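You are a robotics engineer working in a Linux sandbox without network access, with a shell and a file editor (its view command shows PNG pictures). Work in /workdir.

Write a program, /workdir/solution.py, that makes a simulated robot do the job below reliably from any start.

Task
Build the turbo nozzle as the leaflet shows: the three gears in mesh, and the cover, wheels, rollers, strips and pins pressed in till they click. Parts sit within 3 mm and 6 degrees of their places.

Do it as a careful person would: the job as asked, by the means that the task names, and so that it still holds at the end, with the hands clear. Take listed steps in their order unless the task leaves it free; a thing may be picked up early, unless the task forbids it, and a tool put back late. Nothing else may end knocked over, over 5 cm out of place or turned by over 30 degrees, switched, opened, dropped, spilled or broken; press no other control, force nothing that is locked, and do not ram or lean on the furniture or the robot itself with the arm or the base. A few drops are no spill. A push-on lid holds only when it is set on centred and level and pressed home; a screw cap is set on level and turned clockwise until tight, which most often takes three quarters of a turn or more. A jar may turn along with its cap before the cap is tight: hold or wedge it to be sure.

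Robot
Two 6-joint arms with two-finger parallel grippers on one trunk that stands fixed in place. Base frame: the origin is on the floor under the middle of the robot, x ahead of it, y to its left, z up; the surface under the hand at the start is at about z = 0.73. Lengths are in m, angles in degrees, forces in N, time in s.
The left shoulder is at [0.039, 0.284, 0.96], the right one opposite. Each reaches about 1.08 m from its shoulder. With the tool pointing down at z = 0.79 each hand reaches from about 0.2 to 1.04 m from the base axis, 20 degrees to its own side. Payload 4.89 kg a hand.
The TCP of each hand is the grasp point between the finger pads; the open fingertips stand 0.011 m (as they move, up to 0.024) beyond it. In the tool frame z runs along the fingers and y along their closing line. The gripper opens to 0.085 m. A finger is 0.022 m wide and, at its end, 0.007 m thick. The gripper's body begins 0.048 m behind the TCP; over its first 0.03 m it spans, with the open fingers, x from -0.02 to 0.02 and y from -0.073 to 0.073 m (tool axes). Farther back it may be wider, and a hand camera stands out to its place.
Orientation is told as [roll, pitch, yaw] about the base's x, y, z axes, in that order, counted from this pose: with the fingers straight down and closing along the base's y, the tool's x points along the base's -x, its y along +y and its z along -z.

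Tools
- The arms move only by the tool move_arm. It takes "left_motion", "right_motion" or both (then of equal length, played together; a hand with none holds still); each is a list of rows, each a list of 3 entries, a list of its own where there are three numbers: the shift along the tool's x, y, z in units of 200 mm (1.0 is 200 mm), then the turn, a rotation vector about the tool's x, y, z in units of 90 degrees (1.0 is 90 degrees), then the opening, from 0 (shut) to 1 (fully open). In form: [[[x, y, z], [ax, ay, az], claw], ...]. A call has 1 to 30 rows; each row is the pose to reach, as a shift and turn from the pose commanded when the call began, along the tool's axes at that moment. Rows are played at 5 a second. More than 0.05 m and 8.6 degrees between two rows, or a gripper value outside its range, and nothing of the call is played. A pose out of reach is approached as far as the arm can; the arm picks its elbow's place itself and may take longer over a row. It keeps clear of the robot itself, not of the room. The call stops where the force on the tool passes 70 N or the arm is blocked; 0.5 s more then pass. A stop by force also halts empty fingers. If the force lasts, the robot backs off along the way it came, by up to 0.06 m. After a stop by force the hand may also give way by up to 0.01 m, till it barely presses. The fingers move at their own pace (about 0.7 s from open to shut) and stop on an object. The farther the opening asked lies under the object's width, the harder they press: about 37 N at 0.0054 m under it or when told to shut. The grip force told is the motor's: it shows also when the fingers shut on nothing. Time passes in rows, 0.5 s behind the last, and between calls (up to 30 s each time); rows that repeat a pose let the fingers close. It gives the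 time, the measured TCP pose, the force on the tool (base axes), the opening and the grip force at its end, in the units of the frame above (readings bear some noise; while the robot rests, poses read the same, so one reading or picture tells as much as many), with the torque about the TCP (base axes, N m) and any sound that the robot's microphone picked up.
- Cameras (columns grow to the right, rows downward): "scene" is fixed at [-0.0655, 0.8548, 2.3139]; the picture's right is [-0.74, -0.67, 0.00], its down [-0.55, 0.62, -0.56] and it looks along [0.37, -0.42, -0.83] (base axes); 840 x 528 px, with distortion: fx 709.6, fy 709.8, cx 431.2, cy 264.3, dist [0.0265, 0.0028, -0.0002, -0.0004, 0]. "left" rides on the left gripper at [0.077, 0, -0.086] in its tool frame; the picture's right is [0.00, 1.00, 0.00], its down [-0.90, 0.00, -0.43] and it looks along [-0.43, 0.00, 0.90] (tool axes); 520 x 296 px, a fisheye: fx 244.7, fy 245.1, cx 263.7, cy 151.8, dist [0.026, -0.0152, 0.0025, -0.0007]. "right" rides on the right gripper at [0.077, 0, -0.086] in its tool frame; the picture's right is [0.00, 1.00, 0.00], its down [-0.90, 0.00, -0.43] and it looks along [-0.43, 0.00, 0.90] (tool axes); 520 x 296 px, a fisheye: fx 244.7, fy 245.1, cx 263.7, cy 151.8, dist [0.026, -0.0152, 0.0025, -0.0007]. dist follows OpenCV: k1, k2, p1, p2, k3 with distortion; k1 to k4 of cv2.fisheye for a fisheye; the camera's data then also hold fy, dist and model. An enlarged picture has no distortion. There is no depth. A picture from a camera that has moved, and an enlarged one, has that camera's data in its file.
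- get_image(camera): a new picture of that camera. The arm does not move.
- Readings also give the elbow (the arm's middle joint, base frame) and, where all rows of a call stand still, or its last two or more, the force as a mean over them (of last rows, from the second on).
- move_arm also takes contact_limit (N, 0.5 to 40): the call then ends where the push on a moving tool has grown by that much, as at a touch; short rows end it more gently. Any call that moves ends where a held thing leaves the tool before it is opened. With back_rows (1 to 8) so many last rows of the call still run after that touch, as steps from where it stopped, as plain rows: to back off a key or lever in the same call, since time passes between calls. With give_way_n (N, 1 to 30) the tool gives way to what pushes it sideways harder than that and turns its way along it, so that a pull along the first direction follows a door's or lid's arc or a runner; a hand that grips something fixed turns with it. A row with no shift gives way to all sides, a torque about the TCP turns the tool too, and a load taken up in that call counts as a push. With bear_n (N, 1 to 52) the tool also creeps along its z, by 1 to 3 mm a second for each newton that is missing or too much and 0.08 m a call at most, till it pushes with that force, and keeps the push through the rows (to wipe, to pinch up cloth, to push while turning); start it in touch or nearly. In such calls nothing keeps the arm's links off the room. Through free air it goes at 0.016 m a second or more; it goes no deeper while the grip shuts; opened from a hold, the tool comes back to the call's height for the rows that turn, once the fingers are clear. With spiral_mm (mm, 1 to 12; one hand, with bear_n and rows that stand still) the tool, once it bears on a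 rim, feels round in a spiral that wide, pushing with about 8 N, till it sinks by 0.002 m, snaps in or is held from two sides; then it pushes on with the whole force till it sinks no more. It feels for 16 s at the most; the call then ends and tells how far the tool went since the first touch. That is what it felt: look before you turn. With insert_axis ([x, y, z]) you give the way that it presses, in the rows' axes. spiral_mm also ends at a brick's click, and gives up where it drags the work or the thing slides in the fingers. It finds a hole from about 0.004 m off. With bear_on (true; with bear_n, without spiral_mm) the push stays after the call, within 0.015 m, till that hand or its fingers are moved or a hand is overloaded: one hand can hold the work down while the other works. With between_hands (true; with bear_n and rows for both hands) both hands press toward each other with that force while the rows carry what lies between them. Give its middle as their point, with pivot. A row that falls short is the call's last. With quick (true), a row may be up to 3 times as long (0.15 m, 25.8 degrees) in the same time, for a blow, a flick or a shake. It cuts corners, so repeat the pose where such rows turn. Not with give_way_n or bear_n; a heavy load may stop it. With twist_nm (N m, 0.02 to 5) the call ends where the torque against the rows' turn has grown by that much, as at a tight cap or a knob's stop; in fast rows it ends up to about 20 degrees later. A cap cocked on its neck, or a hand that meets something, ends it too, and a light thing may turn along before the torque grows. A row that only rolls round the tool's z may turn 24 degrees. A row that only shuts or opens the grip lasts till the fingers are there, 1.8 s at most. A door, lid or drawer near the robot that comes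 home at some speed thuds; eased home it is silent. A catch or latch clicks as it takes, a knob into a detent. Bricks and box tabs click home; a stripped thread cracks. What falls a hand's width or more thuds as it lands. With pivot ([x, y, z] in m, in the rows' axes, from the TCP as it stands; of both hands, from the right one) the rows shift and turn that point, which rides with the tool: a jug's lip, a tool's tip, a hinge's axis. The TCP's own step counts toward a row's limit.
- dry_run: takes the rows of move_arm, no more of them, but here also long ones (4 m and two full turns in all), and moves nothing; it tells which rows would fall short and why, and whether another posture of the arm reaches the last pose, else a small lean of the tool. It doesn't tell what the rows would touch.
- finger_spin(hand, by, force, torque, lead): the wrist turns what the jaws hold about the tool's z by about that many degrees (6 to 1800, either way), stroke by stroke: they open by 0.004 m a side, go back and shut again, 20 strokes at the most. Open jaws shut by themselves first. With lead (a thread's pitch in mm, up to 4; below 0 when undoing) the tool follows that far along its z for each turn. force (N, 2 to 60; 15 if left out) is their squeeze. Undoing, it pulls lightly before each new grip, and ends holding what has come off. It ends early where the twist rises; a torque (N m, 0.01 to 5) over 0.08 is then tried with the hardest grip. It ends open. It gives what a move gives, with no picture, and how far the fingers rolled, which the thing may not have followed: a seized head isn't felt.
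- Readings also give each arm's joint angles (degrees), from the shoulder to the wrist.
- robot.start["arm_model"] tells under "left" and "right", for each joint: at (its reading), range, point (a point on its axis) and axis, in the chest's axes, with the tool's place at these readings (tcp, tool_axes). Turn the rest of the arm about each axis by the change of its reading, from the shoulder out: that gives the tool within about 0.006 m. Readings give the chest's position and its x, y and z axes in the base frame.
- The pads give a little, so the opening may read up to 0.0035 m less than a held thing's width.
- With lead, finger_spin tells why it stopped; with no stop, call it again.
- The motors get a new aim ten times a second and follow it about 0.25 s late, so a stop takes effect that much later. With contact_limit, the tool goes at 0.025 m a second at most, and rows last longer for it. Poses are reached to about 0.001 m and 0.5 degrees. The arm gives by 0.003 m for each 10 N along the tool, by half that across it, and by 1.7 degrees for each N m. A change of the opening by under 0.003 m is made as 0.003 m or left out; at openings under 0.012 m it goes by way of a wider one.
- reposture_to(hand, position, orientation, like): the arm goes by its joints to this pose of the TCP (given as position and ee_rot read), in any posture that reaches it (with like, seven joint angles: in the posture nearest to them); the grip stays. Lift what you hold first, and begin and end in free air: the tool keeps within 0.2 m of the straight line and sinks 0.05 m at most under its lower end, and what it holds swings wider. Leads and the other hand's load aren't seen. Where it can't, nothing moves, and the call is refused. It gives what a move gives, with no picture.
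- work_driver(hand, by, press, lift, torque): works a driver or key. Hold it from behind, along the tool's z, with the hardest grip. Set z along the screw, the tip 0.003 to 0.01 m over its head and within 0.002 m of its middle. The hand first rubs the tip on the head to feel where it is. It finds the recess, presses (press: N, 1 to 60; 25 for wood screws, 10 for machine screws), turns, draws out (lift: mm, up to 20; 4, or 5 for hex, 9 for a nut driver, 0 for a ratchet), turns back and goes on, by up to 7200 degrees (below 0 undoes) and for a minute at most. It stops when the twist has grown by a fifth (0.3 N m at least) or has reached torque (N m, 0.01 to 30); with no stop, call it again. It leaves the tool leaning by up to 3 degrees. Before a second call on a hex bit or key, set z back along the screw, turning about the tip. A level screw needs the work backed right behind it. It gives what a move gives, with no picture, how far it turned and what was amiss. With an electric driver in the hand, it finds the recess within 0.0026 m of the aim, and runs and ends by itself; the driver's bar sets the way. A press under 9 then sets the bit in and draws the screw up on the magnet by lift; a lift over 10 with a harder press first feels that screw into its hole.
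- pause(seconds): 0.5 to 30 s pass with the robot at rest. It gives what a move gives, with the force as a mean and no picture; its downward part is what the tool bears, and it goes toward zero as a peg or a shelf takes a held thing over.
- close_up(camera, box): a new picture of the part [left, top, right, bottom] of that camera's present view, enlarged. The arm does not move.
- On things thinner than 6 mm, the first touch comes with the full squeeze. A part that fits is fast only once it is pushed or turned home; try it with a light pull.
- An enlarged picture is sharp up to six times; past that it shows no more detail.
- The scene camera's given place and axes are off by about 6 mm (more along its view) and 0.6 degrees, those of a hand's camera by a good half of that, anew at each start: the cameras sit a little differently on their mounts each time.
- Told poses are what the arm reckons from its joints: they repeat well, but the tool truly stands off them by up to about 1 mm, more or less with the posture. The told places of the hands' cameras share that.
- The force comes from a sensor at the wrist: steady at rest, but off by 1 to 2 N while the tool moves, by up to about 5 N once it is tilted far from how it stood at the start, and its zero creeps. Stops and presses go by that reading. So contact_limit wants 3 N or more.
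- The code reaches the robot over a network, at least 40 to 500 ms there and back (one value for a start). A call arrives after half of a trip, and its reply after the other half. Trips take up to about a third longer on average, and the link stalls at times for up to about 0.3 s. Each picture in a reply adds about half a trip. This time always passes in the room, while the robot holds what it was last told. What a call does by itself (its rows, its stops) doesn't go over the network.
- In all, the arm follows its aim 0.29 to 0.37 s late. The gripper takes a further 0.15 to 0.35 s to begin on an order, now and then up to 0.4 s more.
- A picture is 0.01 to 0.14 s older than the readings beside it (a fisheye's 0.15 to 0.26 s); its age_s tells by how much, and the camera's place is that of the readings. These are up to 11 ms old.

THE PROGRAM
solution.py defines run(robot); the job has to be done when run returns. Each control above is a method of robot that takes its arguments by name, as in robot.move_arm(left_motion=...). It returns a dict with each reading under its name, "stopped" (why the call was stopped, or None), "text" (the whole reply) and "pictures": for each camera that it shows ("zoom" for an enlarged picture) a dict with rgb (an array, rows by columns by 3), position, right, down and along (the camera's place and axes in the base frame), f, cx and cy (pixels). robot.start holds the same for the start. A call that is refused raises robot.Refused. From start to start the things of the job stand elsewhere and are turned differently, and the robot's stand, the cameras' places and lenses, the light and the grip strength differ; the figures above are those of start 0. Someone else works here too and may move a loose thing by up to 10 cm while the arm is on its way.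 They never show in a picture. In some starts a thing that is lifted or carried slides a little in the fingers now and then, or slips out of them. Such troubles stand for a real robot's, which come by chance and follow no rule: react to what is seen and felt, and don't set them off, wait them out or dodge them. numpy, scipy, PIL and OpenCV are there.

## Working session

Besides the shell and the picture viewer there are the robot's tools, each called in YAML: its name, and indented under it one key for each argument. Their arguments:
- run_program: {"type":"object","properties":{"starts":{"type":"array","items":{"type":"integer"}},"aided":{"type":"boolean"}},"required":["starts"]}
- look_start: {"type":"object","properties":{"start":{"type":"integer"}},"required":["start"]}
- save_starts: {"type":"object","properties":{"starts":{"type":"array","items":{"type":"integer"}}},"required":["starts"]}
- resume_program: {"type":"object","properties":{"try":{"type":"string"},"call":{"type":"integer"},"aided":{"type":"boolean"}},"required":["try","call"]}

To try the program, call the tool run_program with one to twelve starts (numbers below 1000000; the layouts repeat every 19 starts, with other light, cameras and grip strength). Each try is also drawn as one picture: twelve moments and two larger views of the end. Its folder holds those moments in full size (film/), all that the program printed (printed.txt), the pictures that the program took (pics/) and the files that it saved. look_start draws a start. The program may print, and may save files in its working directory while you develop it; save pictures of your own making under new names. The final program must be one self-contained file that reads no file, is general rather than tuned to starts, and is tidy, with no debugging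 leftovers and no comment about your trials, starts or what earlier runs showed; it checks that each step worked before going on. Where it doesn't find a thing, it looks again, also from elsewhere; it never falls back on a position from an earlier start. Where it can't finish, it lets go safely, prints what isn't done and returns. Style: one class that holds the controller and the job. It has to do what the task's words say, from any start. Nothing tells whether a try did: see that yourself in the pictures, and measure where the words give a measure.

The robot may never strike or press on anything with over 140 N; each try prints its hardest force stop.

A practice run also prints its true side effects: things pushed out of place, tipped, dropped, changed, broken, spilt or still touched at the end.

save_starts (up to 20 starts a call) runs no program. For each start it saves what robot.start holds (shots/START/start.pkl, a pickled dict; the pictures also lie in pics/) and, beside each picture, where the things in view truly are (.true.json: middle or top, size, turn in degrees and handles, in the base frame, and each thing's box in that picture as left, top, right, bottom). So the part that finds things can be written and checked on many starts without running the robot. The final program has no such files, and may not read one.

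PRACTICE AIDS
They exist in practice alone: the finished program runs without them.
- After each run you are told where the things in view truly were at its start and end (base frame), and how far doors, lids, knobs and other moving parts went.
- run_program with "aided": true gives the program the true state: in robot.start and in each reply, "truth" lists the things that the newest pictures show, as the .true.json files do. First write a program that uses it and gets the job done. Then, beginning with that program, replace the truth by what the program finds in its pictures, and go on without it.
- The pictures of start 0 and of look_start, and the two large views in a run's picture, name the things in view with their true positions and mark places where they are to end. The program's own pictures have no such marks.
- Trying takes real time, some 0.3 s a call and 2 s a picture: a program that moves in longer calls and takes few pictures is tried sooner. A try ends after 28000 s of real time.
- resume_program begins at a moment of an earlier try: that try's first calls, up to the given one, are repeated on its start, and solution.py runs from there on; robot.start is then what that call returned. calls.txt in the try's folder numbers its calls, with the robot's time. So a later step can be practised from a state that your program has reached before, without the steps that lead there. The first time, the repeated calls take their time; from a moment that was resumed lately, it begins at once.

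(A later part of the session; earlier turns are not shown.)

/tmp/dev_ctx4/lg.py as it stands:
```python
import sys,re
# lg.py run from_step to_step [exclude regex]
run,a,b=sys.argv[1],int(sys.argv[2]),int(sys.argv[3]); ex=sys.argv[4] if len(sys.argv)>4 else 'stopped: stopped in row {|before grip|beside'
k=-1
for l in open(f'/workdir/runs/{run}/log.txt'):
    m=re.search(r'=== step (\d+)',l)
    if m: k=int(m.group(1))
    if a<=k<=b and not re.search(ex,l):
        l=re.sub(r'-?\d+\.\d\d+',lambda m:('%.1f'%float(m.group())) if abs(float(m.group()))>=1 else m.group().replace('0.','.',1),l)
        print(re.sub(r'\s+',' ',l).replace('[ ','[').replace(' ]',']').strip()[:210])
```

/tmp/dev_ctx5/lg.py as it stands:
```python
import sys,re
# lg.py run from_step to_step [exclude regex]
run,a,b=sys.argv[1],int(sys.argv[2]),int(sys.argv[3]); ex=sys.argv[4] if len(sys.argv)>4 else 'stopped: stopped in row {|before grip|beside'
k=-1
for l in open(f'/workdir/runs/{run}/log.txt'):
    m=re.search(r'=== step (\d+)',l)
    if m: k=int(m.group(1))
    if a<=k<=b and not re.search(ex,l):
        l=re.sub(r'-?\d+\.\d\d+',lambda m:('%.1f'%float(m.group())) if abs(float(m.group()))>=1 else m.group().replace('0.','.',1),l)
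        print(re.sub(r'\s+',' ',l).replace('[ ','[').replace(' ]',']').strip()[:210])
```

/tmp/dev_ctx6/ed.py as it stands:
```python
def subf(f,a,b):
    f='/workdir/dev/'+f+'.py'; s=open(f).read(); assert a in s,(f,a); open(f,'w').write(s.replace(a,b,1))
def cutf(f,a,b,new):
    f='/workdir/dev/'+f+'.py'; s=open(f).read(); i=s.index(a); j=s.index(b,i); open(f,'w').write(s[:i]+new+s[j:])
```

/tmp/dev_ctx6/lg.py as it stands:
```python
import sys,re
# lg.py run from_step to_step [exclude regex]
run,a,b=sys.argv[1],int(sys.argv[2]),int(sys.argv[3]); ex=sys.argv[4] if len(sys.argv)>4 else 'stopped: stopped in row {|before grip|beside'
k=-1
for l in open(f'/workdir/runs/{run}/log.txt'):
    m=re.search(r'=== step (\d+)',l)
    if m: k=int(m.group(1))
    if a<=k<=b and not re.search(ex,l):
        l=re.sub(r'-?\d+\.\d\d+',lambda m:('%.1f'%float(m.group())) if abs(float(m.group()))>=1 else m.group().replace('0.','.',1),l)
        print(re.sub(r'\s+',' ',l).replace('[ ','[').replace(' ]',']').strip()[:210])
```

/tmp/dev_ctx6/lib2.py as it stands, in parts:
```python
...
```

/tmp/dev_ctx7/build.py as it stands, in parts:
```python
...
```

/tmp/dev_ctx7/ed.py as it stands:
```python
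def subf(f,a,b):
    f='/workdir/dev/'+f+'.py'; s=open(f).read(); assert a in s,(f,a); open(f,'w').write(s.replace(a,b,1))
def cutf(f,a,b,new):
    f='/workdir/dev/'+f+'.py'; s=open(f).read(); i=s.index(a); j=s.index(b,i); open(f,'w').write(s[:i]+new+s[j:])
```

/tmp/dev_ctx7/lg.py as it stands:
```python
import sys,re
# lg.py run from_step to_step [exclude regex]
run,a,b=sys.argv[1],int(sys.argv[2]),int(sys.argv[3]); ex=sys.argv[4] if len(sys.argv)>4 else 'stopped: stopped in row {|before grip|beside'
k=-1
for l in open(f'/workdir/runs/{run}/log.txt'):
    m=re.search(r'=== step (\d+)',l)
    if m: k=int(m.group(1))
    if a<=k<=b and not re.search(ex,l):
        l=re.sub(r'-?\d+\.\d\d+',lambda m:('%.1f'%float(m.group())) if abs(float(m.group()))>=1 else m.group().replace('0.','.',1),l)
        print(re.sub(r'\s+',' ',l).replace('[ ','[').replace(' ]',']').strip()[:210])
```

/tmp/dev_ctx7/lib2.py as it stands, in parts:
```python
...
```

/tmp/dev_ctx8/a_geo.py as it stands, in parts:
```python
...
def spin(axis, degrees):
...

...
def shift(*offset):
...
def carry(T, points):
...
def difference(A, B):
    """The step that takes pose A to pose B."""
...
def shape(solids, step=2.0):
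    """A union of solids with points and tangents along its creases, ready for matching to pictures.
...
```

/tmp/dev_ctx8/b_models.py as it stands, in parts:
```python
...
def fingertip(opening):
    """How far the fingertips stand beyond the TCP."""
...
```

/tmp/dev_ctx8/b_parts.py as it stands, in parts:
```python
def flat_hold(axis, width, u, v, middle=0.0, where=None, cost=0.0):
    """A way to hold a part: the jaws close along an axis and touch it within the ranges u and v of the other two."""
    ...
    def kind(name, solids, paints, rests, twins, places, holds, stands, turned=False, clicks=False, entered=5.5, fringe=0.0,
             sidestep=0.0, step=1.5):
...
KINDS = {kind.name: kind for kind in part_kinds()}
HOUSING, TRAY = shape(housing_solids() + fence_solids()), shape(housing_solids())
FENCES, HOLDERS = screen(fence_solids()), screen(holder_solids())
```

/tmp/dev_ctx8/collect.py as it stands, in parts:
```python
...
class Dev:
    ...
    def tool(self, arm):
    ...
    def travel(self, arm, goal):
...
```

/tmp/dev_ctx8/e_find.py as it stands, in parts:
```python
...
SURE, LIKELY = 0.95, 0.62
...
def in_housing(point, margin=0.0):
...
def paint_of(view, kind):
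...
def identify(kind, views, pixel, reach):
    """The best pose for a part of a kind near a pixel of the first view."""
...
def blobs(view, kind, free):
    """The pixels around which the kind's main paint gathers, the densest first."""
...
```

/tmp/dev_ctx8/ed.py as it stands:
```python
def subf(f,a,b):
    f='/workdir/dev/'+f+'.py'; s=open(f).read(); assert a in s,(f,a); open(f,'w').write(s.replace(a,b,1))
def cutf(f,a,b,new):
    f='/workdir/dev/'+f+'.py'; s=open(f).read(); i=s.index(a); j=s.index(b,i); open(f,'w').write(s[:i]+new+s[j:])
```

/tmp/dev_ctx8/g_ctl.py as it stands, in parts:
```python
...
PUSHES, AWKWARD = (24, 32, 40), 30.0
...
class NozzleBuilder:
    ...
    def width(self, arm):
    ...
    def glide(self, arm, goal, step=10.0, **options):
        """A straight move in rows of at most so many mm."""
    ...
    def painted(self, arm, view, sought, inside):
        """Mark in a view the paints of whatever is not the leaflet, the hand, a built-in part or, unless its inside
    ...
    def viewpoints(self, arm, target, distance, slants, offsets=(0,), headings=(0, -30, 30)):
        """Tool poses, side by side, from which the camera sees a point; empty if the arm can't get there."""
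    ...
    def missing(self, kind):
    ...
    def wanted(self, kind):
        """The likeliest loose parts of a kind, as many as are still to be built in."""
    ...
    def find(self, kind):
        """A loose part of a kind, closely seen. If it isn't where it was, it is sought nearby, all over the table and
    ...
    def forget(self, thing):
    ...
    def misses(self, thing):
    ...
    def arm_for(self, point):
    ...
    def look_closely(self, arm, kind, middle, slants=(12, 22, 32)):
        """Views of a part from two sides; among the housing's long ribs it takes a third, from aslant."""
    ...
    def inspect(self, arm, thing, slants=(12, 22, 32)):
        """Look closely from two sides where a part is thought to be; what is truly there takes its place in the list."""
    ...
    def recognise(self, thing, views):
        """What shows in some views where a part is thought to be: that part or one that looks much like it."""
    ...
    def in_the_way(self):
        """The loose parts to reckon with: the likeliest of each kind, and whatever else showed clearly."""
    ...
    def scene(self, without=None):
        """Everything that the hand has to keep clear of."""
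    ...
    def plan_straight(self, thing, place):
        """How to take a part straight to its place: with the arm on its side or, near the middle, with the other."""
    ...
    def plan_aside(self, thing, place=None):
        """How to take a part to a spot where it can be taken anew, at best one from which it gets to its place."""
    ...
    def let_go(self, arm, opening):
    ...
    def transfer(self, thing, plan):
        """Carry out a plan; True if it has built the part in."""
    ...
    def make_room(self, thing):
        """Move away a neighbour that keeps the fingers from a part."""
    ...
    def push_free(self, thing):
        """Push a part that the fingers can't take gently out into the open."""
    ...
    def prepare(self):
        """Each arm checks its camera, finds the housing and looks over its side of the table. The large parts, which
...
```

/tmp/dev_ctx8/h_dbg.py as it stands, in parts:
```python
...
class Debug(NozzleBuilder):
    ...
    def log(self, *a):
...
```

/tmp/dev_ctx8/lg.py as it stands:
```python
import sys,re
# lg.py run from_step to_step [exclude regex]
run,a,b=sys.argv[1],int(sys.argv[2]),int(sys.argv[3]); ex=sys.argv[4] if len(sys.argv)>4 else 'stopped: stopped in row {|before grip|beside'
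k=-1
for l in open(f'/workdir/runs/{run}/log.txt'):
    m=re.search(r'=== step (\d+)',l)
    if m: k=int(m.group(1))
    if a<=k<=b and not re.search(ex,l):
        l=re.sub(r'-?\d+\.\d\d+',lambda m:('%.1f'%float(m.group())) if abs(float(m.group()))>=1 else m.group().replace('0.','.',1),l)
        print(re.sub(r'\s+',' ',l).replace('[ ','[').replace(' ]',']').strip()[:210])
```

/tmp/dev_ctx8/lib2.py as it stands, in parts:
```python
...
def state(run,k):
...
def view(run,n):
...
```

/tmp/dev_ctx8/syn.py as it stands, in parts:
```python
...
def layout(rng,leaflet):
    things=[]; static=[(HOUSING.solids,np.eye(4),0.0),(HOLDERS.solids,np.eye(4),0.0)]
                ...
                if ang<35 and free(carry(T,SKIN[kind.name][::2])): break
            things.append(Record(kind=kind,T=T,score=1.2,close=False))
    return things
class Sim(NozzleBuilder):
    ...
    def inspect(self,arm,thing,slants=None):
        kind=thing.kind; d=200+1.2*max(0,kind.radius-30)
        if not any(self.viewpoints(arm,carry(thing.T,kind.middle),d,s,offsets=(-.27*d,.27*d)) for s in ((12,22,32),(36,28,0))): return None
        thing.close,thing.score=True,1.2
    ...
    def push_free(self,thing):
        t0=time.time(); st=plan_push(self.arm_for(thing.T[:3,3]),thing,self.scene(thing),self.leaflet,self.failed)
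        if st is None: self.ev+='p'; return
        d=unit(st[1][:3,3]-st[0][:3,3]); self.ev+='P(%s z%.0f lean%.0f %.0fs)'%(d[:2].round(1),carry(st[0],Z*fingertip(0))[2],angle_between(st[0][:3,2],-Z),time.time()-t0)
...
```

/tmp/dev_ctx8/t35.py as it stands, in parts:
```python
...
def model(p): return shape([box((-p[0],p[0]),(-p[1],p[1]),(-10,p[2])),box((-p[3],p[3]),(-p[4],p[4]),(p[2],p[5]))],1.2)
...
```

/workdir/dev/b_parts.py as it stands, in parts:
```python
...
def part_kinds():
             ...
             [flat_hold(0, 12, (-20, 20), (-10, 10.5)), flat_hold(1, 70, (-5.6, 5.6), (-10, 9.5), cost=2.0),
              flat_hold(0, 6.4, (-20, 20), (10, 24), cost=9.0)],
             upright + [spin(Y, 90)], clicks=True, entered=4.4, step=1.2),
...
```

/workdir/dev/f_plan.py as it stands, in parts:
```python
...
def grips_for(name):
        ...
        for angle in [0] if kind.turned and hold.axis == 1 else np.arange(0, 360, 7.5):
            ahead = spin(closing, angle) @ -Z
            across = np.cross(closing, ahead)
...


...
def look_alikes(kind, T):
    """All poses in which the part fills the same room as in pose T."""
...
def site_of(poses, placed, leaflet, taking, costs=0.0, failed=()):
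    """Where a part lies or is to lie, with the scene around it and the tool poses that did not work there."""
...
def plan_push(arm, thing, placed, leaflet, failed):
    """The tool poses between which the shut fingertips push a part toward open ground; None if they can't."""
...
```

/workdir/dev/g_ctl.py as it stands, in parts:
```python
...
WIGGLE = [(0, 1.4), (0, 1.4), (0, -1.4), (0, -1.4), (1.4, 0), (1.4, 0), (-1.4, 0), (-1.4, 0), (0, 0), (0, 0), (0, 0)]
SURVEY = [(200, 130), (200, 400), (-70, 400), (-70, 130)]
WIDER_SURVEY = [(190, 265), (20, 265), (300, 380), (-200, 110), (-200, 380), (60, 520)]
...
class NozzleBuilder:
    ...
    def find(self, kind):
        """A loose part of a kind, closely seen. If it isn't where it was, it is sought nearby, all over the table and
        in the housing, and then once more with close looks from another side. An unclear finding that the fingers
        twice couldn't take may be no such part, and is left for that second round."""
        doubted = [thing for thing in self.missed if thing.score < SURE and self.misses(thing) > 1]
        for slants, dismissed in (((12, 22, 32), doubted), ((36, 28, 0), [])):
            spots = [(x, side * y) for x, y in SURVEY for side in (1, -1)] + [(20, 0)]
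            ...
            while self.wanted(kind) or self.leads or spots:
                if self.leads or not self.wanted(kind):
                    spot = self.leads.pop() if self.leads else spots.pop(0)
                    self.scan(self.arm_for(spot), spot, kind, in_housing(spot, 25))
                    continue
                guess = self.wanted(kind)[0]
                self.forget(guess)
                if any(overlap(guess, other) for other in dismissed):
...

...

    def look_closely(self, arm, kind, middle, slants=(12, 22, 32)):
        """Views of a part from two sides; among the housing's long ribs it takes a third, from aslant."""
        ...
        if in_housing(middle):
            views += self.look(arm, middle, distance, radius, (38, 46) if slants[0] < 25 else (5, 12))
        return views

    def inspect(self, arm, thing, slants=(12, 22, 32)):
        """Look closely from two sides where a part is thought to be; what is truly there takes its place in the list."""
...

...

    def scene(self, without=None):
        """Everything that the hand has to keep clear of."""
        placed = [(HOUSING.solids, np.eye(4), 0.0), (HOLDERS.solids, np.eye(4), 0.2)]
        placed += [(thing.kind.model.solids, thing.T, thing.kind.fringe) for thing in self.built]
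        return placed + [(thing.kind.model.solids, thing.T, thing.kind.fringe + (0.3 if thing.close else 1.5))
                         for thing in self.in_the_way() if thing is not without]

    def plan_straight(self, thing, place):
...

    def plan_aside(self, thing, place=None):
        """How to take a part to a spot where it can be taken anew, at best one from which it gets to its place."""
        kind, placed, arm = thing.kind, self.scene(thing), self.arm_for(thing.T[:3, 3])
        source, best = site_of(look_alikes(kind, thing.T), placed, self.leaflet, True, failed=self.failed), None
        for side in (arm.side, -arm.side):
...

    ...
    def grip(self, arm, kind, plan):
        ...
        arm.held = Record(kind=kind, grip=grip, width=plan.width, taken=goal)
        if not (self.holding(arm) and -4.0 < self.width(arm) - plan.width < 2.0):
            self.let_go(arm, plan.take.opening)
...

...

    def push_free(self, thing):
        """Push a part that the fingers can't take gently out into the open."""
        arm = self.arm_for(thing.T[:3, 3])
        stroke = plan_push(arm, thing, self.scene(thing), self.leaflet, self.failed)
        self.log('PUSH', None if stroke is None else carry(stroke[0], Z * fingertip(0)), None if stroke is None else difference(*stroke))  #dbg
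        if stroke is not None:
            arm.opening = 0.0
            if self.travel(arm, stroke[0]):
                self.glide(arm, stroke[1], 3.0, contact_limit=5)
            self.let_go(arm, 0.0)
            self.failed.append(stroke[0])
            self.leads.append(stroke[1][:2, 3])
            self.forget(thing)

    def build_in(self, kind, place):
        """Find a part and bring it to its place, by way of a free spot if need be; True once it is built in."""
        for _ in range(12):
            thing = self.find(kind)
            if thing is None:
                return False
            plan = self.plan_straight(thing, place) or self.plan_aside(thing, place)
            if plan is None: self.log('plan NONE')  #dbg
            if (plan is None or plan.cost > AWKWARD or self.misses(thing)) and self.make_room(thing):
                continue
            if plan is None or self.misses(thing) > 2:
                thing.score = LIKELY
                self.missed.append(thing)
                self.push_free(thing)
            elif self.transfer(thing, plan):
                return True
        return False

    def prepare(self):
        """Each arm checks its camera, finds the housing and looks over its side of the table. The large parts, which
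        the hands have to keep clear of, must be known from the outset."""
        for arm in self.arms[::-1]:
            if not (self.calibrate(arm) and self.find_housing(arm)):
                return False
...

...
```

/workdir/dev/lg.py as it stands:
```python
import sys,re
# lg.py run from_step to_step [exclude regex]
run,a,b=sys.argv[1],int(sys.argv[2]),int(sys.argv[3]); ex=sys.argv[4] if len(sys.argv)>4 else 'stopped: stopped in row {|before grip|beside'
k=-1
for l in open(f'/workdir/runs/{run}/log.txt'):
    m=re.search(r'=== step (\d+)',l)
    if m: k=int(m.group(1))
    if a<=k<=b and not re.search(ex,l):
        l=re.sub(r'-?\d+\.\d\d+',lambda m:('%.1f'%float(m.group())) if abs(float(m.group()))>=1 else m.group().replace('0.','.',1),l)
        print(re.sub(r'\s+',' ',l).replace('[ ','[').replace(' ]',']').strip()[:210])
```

View /workdir/pics/m.png

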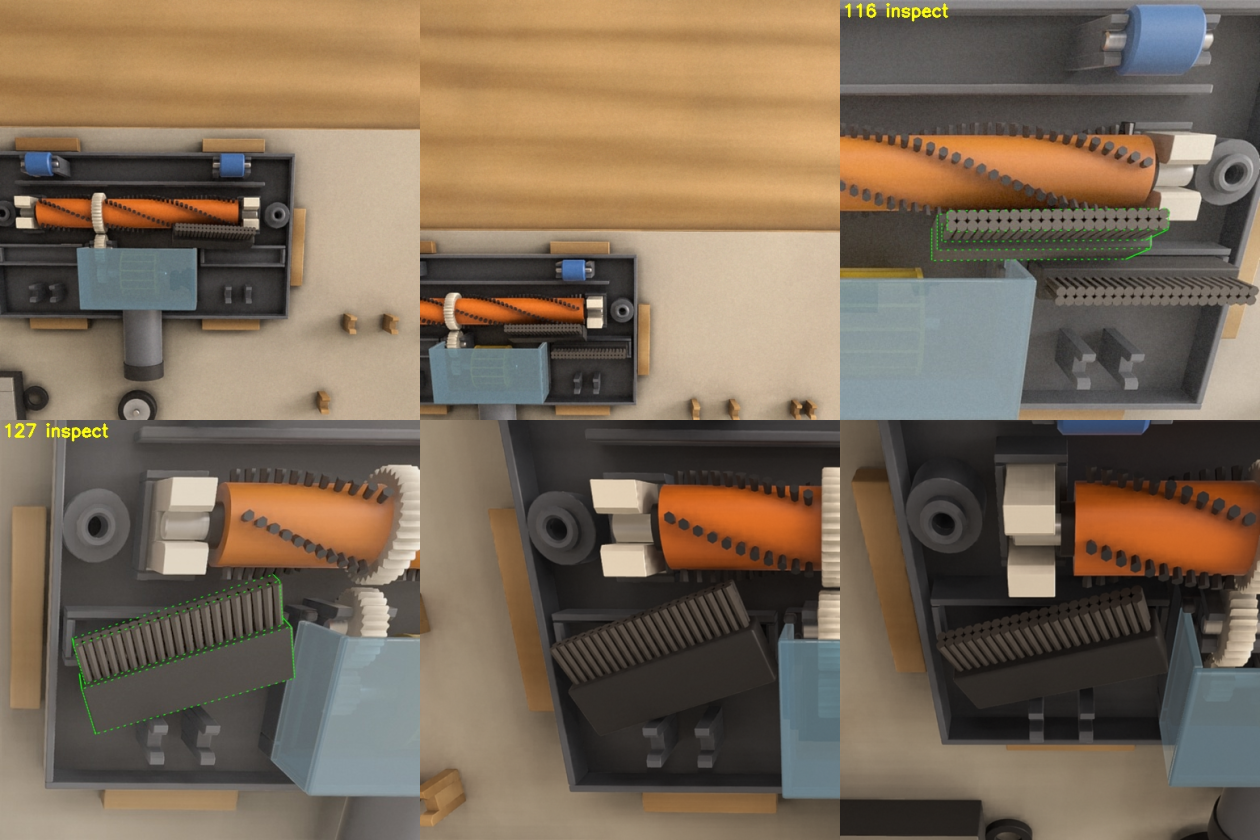

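```bash
cd /workdir; export OMP_NUM_THREADS=1 OPENBLAS_NUM_THREADS=1
python3 - <<'E'
exec(open('/workdir/dev/ed.py').read())
subf('b_parts',"flat_hold(0, 6.4, (-20, 20), (10, 24), cost=9.0)]","flat_hold(2, 34, (-3, 3), (-26, 26), middle=7, cost=4.0), flat_hold(0, 6.4, (-20, 20), (10, 24), cost=9.0)]")
subf('f_plan',"ahead = spin(closing, angle) @ -Z","ahead = spin(closing, angle) @ (-Z if hold.axis < 2 else X)")
E
cat > dev/t47.py <<'E'
exec(open('/workdir/dev/lib2.py').read())
run='029_start115'; kind=KINDS['bristle strip']
b=state(run,8); v=view(run,80); arm=Record(grey=v.d['grey'])
b.painted(arm,v,kind,True)
for px in blobs(v,kind,~v.blocked):
    t=identify(kind,[v],px,6+kind.radius/4); print(px,t.T[:3,3],'%.2f %.2f %.2f'%(t.score,t.share,t.paint))
m=cv2.resize((paint_of(v,kind)*255).astype(np.uint8),v.rgb.shape[1::-1]); bl=cv2.resize((v.blocked*255).astype(np.uint8),v.rgb.shape[1::-1])
im=v.rgb[:,:,::-1].copy(); im2=im.copy(); im2[...,1]=np.maximum(im2[...,1],m); im2[...,0]=np.maximum(im2[...,0],bl//2)
cv2.imwrite('pics/m.png',cv2.resize(np.hstack([im,im2])[130:420],None,fx=1.5,fy=1.5))
for run,k,name,ns,spot in [('029_start115',9,'bristle strip',(127,128,129),(46,-88,22)),('029_start121',6,'roller',(72,73,74),(-23,69,25))]:
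    b=state(run,k); kind=KINDS[name]; vs=[view(run,m) for m in ns]; arm=Record(grey=vs[0].d['grey'])
    vs=[b.painted(arm,w,kind,True) for w in vs]; t=b.recognise(Record(kind=kind,T=shift(spot)),vs); print(run,ns,'%.2f %.2f %.2f'%(t.score,t.share,t.paint),t.T[:3,3])
    b.loose=[t]; place=kind.places[sum(x.kind is kind for x in b.built)]
    sc=b.scene
    for sq in (0,0.6,1.2,1.8):
        b.scene=lambda w=None: [(s,T,g-sq) for s,T,g in sc(w)]
        t0=time.time(); p=b.plan_straight(t,place) or b.plan_aside(t,place)
        print('     plan',sq,p and (p.final,round(p.cost,1),p.width,carry(p.grip,Z*fingertip(p.width)),p.take.tool[:3,2]),time.time()-t0)
E
python3 dev/t47.py
```

```text
[ 34.5 490.5] [ 197.08 -115.86   10.66] 0.47 0.36 0.46
[170.5 476.5] [178.99   0.96  15.35] 0.31 0.42 0.27
[216.5 400.5] [97.85 51.2   9.04] 0.09 0.47 0.05
[286.5 288.5] [15.19 66.84 25.19] 0.50 0.58 0.24
029_start115 (127, 128, 129) 0.93 0.54 0.78 [ 46.52 -88.22  22.76]
     plan 0 None 26.074041843414307
     plan 0.6 (False, np.float64(45.9), np.float64(34.0), array([-4.4 , 20.52,  7.  ]), array([-0.43,  0.74, -0.52])) 25.11586093902588
     plan 1.2 (False, np.float64(44.5), np.float64(34.0), array([-3.79, 19.72,  7.  ]), array([-0.43,  0.74, -0.52])) 24.088216304779053
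     plan 1.8 (True, np.float64(8.2), np.float64(70.0), array([5.82, 0.  , 2.4 ]), array([ 0.55,  0.26, -0.79])) 0.33507513999938965
029_start121 (72, 73, 74) 0.92 0.60 0.65 [-22.85  69.22  25.7 ]
     plan 0 None 30.799158334732056
     plan 0.6 None 34.59972882270813
     plan 1.2 None 34.20529651641846
     plan 1.8 (True, np.float64(8.5), np.int64(31), array([  3.,   0., -11.]), array([-0.  ,  0.01, -1.  ])) 7.380316972732544
```

View /workdir/pics/m.png

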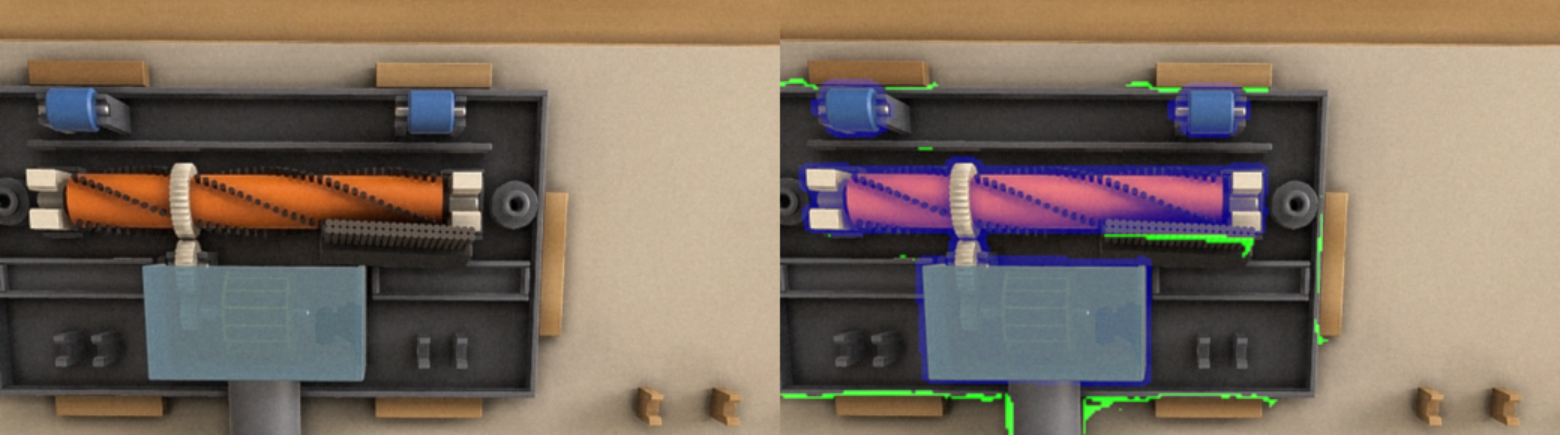

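```bash
cd /workdir; export OMP_NUM_THREADS=1 OPENBLAS_NUM_THREADS=1
python3 - <<'E'
exec(open('/workdir/dev/ed.py').read())
subf('b_parts',"flat_hold(2, 34, (-3, 3), (-26, 26), middle=7, cost=4.0)","flat_hold(2, 34, (-3, 3), (8, 32), middle=7, cost=4.0)")
subf('g_ctl',"""                if self.leads or not self.wanted(kind):
""","""                if self.leads or spots and len(self.wanted(kind)) < self.missing(kind):
""")
subf('g_ctl',"guess = self.wanted(kind)[0]\n","guess = max(self.wanted(kind), key=lambda thing: in_housing(thing.T[:3, 3]))\n")
cutf('g_ctl','        """A loose part of a kind, closely seen.','        doubted =','''        """A loose part of a kind, closely seen; one that has fallen into the housing comes first. What isn't where it
        was is sought nearby, all over the table and in the housing, and then once more with close looks from another
        side. An unclear finding that the fingers twice couldn't take may be no such part, and is left for that round."""
''')
subf('g_ctl','''    def scene(self, without=None):
        """Everything that the hand has to keep clear of."""
        placed = [(HOUSING.solids, np.eye(4), 0.0), (HOLDERS.solids, np.eye(4), 0.2)]
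        placed += [(thing.kind.model.solids, thing.T, thing.kind.fringe) for thing in self.built]
        return placed + [(thing.kind.model.solids, thing.T, thing.kind.fringe + (0.3 if thing.close else 1.5))
                         for thing in self.in_the_way() if thing is not without]
''','''    def scene(self, without=None, graze=0.0):
        """Everything that the hand has to keep clear of, or may graze by so many mm."""
        placed = [(HOUSING.solids, np.eye(4), 0.0), (HOLDERS.solids, np.eye(4), 0.2)]
        placed += [(thing.kind.model.solids, thing.T, thing.kind.fringe) for thing in self.built]
        placed += [(thing.kind.model.solids, thing.T, thing.kind.fringe + (0.3 if thing.close else 1.5))
                   for thing in self.in_the_way() if thing is not without]
        return [(solids, T, growth - graze) for solids, T, growth in placed]
''')
subf('g_ctl',"def plan_aside(self, thing, place=None):","def plan_aside(self, thing, place=None, graze=0.0):")
subf('g_ctl',"source, best = site_of(look_alikes(kind, thing.T), placed, self.leaflet, True, failed=self.failed), None",
"source = site_of(look_alikes(kind, thing.T), self.scene(thing, graze), self.leaflet, True, failed=self.failed)\n        best = None")
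cutf('g_ctl','    def push_free(','    def prepare(','''    def push_free(self, thing):
        """Push a part that the fingers can't take gently out into the open; False if there is no way to."""
        arm = self.arm_for(thing.T[:3, 3])
        stroke = plan_push(arm, thing, self.scene(thing), self.leaflet, self.failed)
        self.log('PUSH', None if stroke is None else carry(stroke[0], Z * fingertip(0)), None if stroke is None else difference(*stroke))  #dbg
        if stroke is None:
            return False
        arm.opening = 0.0
        if self.travel(arm, stroke[0]):
            self.glide(arm, stroke[1], 3.0, contact_limit=5)
        self.let_go(arm, 0.0)
        self.failed.append(stroke[0])
        self.leads.append(stroke[1][:2, 3])
        self.forget(thing)
        return True

    def build_in(self, kind, place):
        """Find a part and bring it to its place, by way of a free spot if need be; True once it is built in."""
        for _ in range(14):
            thing = self.find(kind)
            if thing is None:
                return False
            plan = self.plan_straight(thing, place) or self.plan_aside(thing, place)
            if plan is None: self.log('plan NONE')  #dbg
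            if (plan is None or plan.cost > AWKWARD or self.misses(thing)) and self.make_room(thing):
                continue
            if (plan is None or self.misses(thing) > 2) and self.push_free(thing):
                continue
            plan = plan or self.plan_aside(thing, graze=1.8)
            if plan is None:
                thing.score = LIKELY
                self.missed.append(thing)
            elif self.transfer(thing, plan):
                return True
        return False

''')
E
cat > dev/t47.py <<'E'
exec(open('/workdir/dev/lib2.py').read())
for run,k,name,ns,spot in [('029_start115',9,'bristle strip',(127,128,129),(46,-88,22)),('029_start121',6,'roller',(72,73,74),(-23,69,25))]:
    b=state(run,k); kind=KINDS[name]; vs=[view(run,m) for m in ns]; arm=Record(grey=vs[0].d['grey'])
    vs=[b.painted(arm,w,kind,True) for w in vs]; t=b.recognise(Record(kind=kind,T=shift(spot)),vs); print(run,ns,'%.2f %.2f %.2f'%(t.score,t.share,t.paint),t.T[:3,3])
    b.loose=[t]; place=kind.places[sum(x.kind is kind for x in b.built)]
    for sq in (0,1.8):
        t0=time.time(); p=b.plan_aside(t,place if not sq else None,sq)
        print('     plan',sq,p and (p.final,round(p.cost,1),p.width,carry(p.grip,Z*fingertip(p.width)),p.take.tool[:3,2],carry(p.take.tool,Z*fingertip(p.width)),p.take.opening,p.put.part[2,:3]),time.time()-t0)
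E
python3 dev/t47.py
```

```text
029_start115 (127, 128, 129) 0.93 0.54 0.78 [ 46.52 -88.22  22.76]
     plan 0 (False, np.float64(34.6), np.float64(34.0), array([ 0.8 , 29.41,  7.  ]), array([-0.38,  0.35, -0.86]), array([  49.58, -118.29,   21.53]), np.float64(42.0), array([-1.,  0.,  0.])) 26.279271602630615
     plan 1.8 (False, np.float64(7.0), np.float64(70.0), array([4.29, 0.  , 0.42]), array([ 0.55,  0.26, -0.79]), array([ 47.33, -88.3 ,  27.  ]), np.float64(78.0), array([0., 0., 1.])) 0.7685747146606445
029_start121 (72, 73, 74) 0.92 0.60 0.65 [-22.85  69.22  25.7 ]
     plan 0 None 21.491236448287964
     plan 1.8 (False, np.float64(7.9), np.int64(31), array([ 3. ,  0. , -5.5]), array([-0.  ,  0.01, -1.  ]), array([-25.85,  69.24,  20.2 ]), np.float64(43.0), array([0., 0., 1.])) 3.192434072494507
```

```bash
cd /workdir; grep -h gripped runs/02[789]_*/log.txt | awk '{d=$4-$3; k=$3; n[k]++; if(!(k in lo)||d<lo[k])lo[k]=d; if(!(k in hi)||d>hi[k])hi[k]=d} END{for(k in n) print k,n[k],lo[k],hi[k]}' | sort -n; python3 dev/lg.py 029_start110 8 10 'housing here|eased|in hand|before|stopped' | cut -c1-170 | sed -n 8,75p
```

```text
6.40 2 0 0
8.00 28 -0.1 0.2
11.60 41 0.3 0.8
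12 87 -12 0.2
12.00 32 -0.2 0.2
13 91 -0.3 0.3
17.60 85 -0.1 0.5
18 77 -0.5 0.1
25.40 9 0.2 0.6
26 28 -0.2 0.1
30 36 -1 0.1
31 2 -0.2 -0.2
31.20 36 -0.5 0.1
32.00 6 -0.1 0
38 48 -0.9 0.1
52 40 -0.2 0.2
70 23 -0.2 0.1
70.00 57 -0.1 0.4
568 inspect bristle strip -> bristle strip [-84.8 -382.2 2.5] [-.97 -.22 .11] 1.0 .57 .92 1.2 pic 77
568 plan right VIA c8.6 w70 47/12>-38/ 0 open 82 77 to [-190. -330. -3.] tip [3.1 0. -1.2] pic 77
585 gripped 70.0 70.1 34.9 [-1.1 .09 .18] [-0.3 -.32 .45 -.18 .32 .25]
595 LOST bristle strip [-172.6 -325.1 98.3] .00
602 scan [-172.6 -325.1] [('bristle strip', [-242.0, -384.0, 0.0], 1.0), ('bristle strip', [-367.0, -256.0, -0.0], .84)] pic 80
608 scan [-241.7 -384.0] [('bristle strip', [-243.0, -385.0, -7.0], 1.1), ('bristle strip', [-434.0, -454.0, -1.0], .99), ('bristle strip', [-434.0, -367.0, -1.0], .91)] 
621 scan [200 130] [] pic 82
630 scan [200 -130] [] pic 83
641 scan [200 400] [] pic 84
649 scan [200 -400] [] pic 85
662 scan [-70 400] [] pic 86
668 scan [-70 -400] [('bristle strip', [-242.0, -385.0, -7.0], 1.1)] pic 87
678 scan [-70 130] [('bristle strip', [18.0, 74.0, 25.0], .89)] pic 88
690 inspect bristle strip -> bristle strip [19.6 72.0 21.2] [-.05 -.07 1.] .74 .46 .56 9.5 pic 91
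690 plan left final c10.4 w6 4/ 3> 8/ 0 open 18 13 to [36. 92. 21.] tip [0. -3.4 19.6] pic 91
706 gripped 6.4 6.4 33.5 [.86 -.39 2.3] [1.0 -0.5 1.3 .29 -.28 .02]
722 touch [-.11 -.06 -1.9 -.24 .12 -.07] F [-0.5 -1.5 0.1] at w 6.4
724 heard: snap
724 push 24 [-.11 -1.4 -4.8 .36 -.08 .01] F [-3.7 -1.6 17.1] at [7. 28.] w 6.4
729 seated [.14 .74 1.3 .72 -.11 .04] .80 167 off 1.9 clicked pic 95
729 === step 9 bristle strip call 282 real 1483 cpu 118
736 scan [200 130] [] pic 96
745 scan [200 -130] [] pic 97
757 scan [200 400] [] pic 98
764 scan [200 -400] [] pic 99
775 scan [-70 400] [] pic 100
781 scan [-70 -400] [('bristle strip', [-242.0, -385.0, -1.0], 1.1)] pic 101
789 scan [-241.9 -384.9] [('bristle strip', [-241.0, -385.0, -7.0], 1.1), ('bristle strip', [-434.0, -456.0, -1.0], .88), ('bristle strip', [-434.0, -377.0, -1.0], .86)] 
803 scan [-70 130] [] pic 103
813 scan [-70 -130] [] pic 104
822 scan [20 0] [('bristle strip', [21.0, 6.0, 25.0], .69)] pic 105
837 scan [190 265] [] pic 106
845 scan [190 -265] [] pic 107
860 scan [20 265] [] pic 108
868 scan [20 -265] [] pic 109
885 scan [300 380] [] pic 110
894 scan [300 -380] [] pic 111
906 scan [-200 110] [('bristle strip', [-377.0, 94.0, 3.0], 0.7)] pic 112
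917 inspect bristle strip -> wheel [-360.2 94.3 7.0] [.01 -.17 .99] -.11 .29 .04 .54 pic 114
928 scan [-200 -110] [] pic 115
939 scan [-200 380] [('bristle strip', [-377.0, 257.0, 3.0], .68)] pic 116
948 scan [-200 -380] [('bristle strip', [-242.0, -386.0, 0.0], 1.1)] pic 117
957 scan [60 520] [] pic 118
967 scan [60 -520] [] pic 119
983 scan [200 130] [] pic 120
994 scan [200 -130] [] pic 121
1005 scan [200 400] [] pic 122
1013 scan [200 -400] [] pic 123
1025 scan [-70 400] [] pic 124
1031 scan [-70 -400] [('bristle strip', [-242.0, -385.0, -0.0], 1.1)] pic 125
1042 inspect bristle strip -> bristle strip [-241.9 -384.4 -7.7] [-1. 0. 0.] 1.1 .66 .90 -.72 pic 127
1042 plan right VIA c8.7 w70 45/ 0>-45/ 0 open 82 77 to [-190. -280. -3.] tip [4.1 0. -.35] pic 127
1059 gripped 70.0 70.1 35.0 [-.98 .95 -1.2] [.45 .13 -0.2 .04 .02 .26]
1076 touch [.59 -.07 .71 .15 .07 -.06] [-2.3 -0.7 0.6]
1086 inspect bristle strip -> bristle strip [-190.3 -279.0 -2.1] [.01 -0. 1.] .98 .58 .80 .78 pic 132
1086 plan right final c2.6 w12 -0/ 0> 0/ 0 open 24 16 to [36. -92. 21.] tip [0. 0. 4.] pic 132
1100 gripped 12.0 12.2 35.1 [-0.5 .39 .17] [-0. -.68 .28 -.07 .17 -.26]
1112 DROPPED bristle strip [2.7 -119.7 83.1]
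1114 LOST bristle strip [2.6 -120.0 105.6] .00
1122 scan [2.6 -120.0] [('bristle strip', [1.0, -161.0, 9.0], 1.2), ('bristle strip', [20.0, 10.0, 25.0], .71)] pic 135
1139 inspect bristle strip -> bristle strip [2.0 -149.8 11.9] [.06 0.1 .99] .68 .40 .57 -.95 pic 137
1139 plan right final c3.0 w12 -7/ 3> 0/ 0 open 24 16 to [36. -92. 21.] tip [0. -3. 4.] pic 137
1155 gripped 12.0 12.2 35.0 [-.64 .12 -.24] [-0.3 .21 -0.2 .24 .19 .01]
1157 slip? [-3.8 .15 5.8 -.42 -16.2 .05] .62 vs .51
1163 slip? [-1.3 .24 4.0 .09 -24.1 .11] .64 vs .51
1172 touch [-.24 .35 1.6 -0.1 -.13 -.11] F [0. 0. 0.6] at w 12.2
1174 push 24 [.16 2.0 -4.9 -0.5 -.23 -.31] F [-3.9 4.2 14.9] at [-4. -24.] w 12.2
1177 push 32 [.46 1.8 -5.3 -0.2 -.33 -.21] F [-7.7 3.3 29.2] at [-3. -7.] w 12.2
```

```bash
cd /workdir; export OMP_NUM_THREADS=1 OPENBLAS_NUM_THREADS=1
python3 - <<'E'
exec(open('/workdir/dev/ed.py').read())
subf('g_ctl',"-4.0 < self.width(arm) - plan.width < 2.0","-2.5 < self.width(arm) - plan.width < 2.0")
subf('g_ctl',"for slants, dismissed in (((12, 22, 32), doubted), ((36, 28, 0), [])):","for slants, dismissed in ((STEEP, doubted), (ASLANT, [])):")
subf('g_ctl',"def look_closely(self, arm, kind, middle, slants=(12, 22, 32)):","def look_closely(self, arm, kind, middle, slants=STEEP):")
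subf('g_ctl',"def inspect(self, arm, thing, slants=(12, 22, 32)):","def inspect(self, arm, thing, slants=STEEP):")
subf('g_ctl',"(38, 46) if slants[0] < 25 else (5, 12))","(38, 46) if slants == STEEP else (5, 12))")
subf('g_ctl',"SURVEY = [(200, 130)","STEEP, ASLANT = (12, 22, 32, 0, 42), (36, 28, 0, -12)\nSURVEY = [(200, 130)")
E
cat > dev/t48.py <<'E'
exec(open('/workdir/dev/lib2.py').read())
b=state('029_start110',9); kind=KINDS['bristle strip']; d=200+1.2*(kind.radius-30)
for o in (541,691):
  for a in b.arms: a.frame=shift(o,0,743); a.opening=40
  print('origin',o)
  for y in range(550,-660,-100):
    row=''
    for x in range(260,1000,40):
        p=np.array([x-o,y,0.]); arm=b.arm_for(p)
        v=[len(b.viewpoints(arm,p,d,s,offsets=(-.27*d,.27*d)))>0 for s in ((12,22,32),STEEP,ASLANT)]
        row+=' '+('#' if v[0] else 's' if v[1] else 'a' if v[2] else '.')
    print('%5d'%y,row)
E
python3 dev/t48.py
```

```text
origin 541
  550  s s # # # # # # # # # # # # # # # # s
  450  a s s # # # # # # # # # # # # # # # s
  350  a s s # # # # # # # # # # # # # # # s
  250  s s # # # # # # # # # # # # # s s . .
  150  # # # # # # # # # # # # # # # . . . .
   50  # # # # # # # # # # # # # # # . . . .
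  -50  # # # # # # # # # # # # # # # . . . .
 -150  # # # # # # # # # # # # # # # . . . .
 -250  s s # # # # # # # # # # # # # s . . .
 -350  a s s # # # # # # # # # # # # # # # s
 -450  a s s # # # # # # # # # # # # # # # s
 -550  . s # # # # # # # # # # # s s s s s .
 -650  . . . . . . . . . . . . . . . . . . .
origin 691
  550  s s # # # # # # # # # # # # # # # # #
  450  a s s # # # # # # # # # # # # # # # #
  350  a s s # # # # # # # # # # # # # # # #
  250  s s # # # # # # # # # # # # # # # # #
  150  # # # # # # # # # # # # # # # # # # #
   50  # # # # # # # # # # # # # # # # # # s
  -50  # # # # # # # # # # # # # # # # # # s
 -150  # # # # # # # # # # # # # # # # # # #
 -250  s s # # # # # # # # # # # # # # # # #
 -350  a s s # # # # # # # # # # # # # # # #
 -450  a s s # # # # # # # # # # # # # # # #
 -550  . s # # # # # # # # # # # s s s s s s
 -650  . . . . . . . . . . . . . . . . . . .
```

```bash
cd /workdir; export OMP_NUM_THREADS=1 OPENBLAS_NUM_THREADS=1
python3 - <<'E'
exec(open('/workdir/dev/ed.py').read())
subf('syn',"if st is None: self.ev+='p'; return","if st is None: self.ev+='p'; return False")
subf('syn',"score=1.2,close=False))\n    def transfer","score=1.2,close=False)); self.failed.append(st[0]); return True\n    def transfer")
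subf('syn',"for s in ((12,22,32),(36,28,0))","for s in (STEEP,ASLANT)")
E
python3 dev/build.py; nohup python3 dev/syn.py "[160,109,41,55,74,140,150,18]" > /tmp/syn0.txt 2>&1 &
sleep 2
```

```text
2037 lines
```

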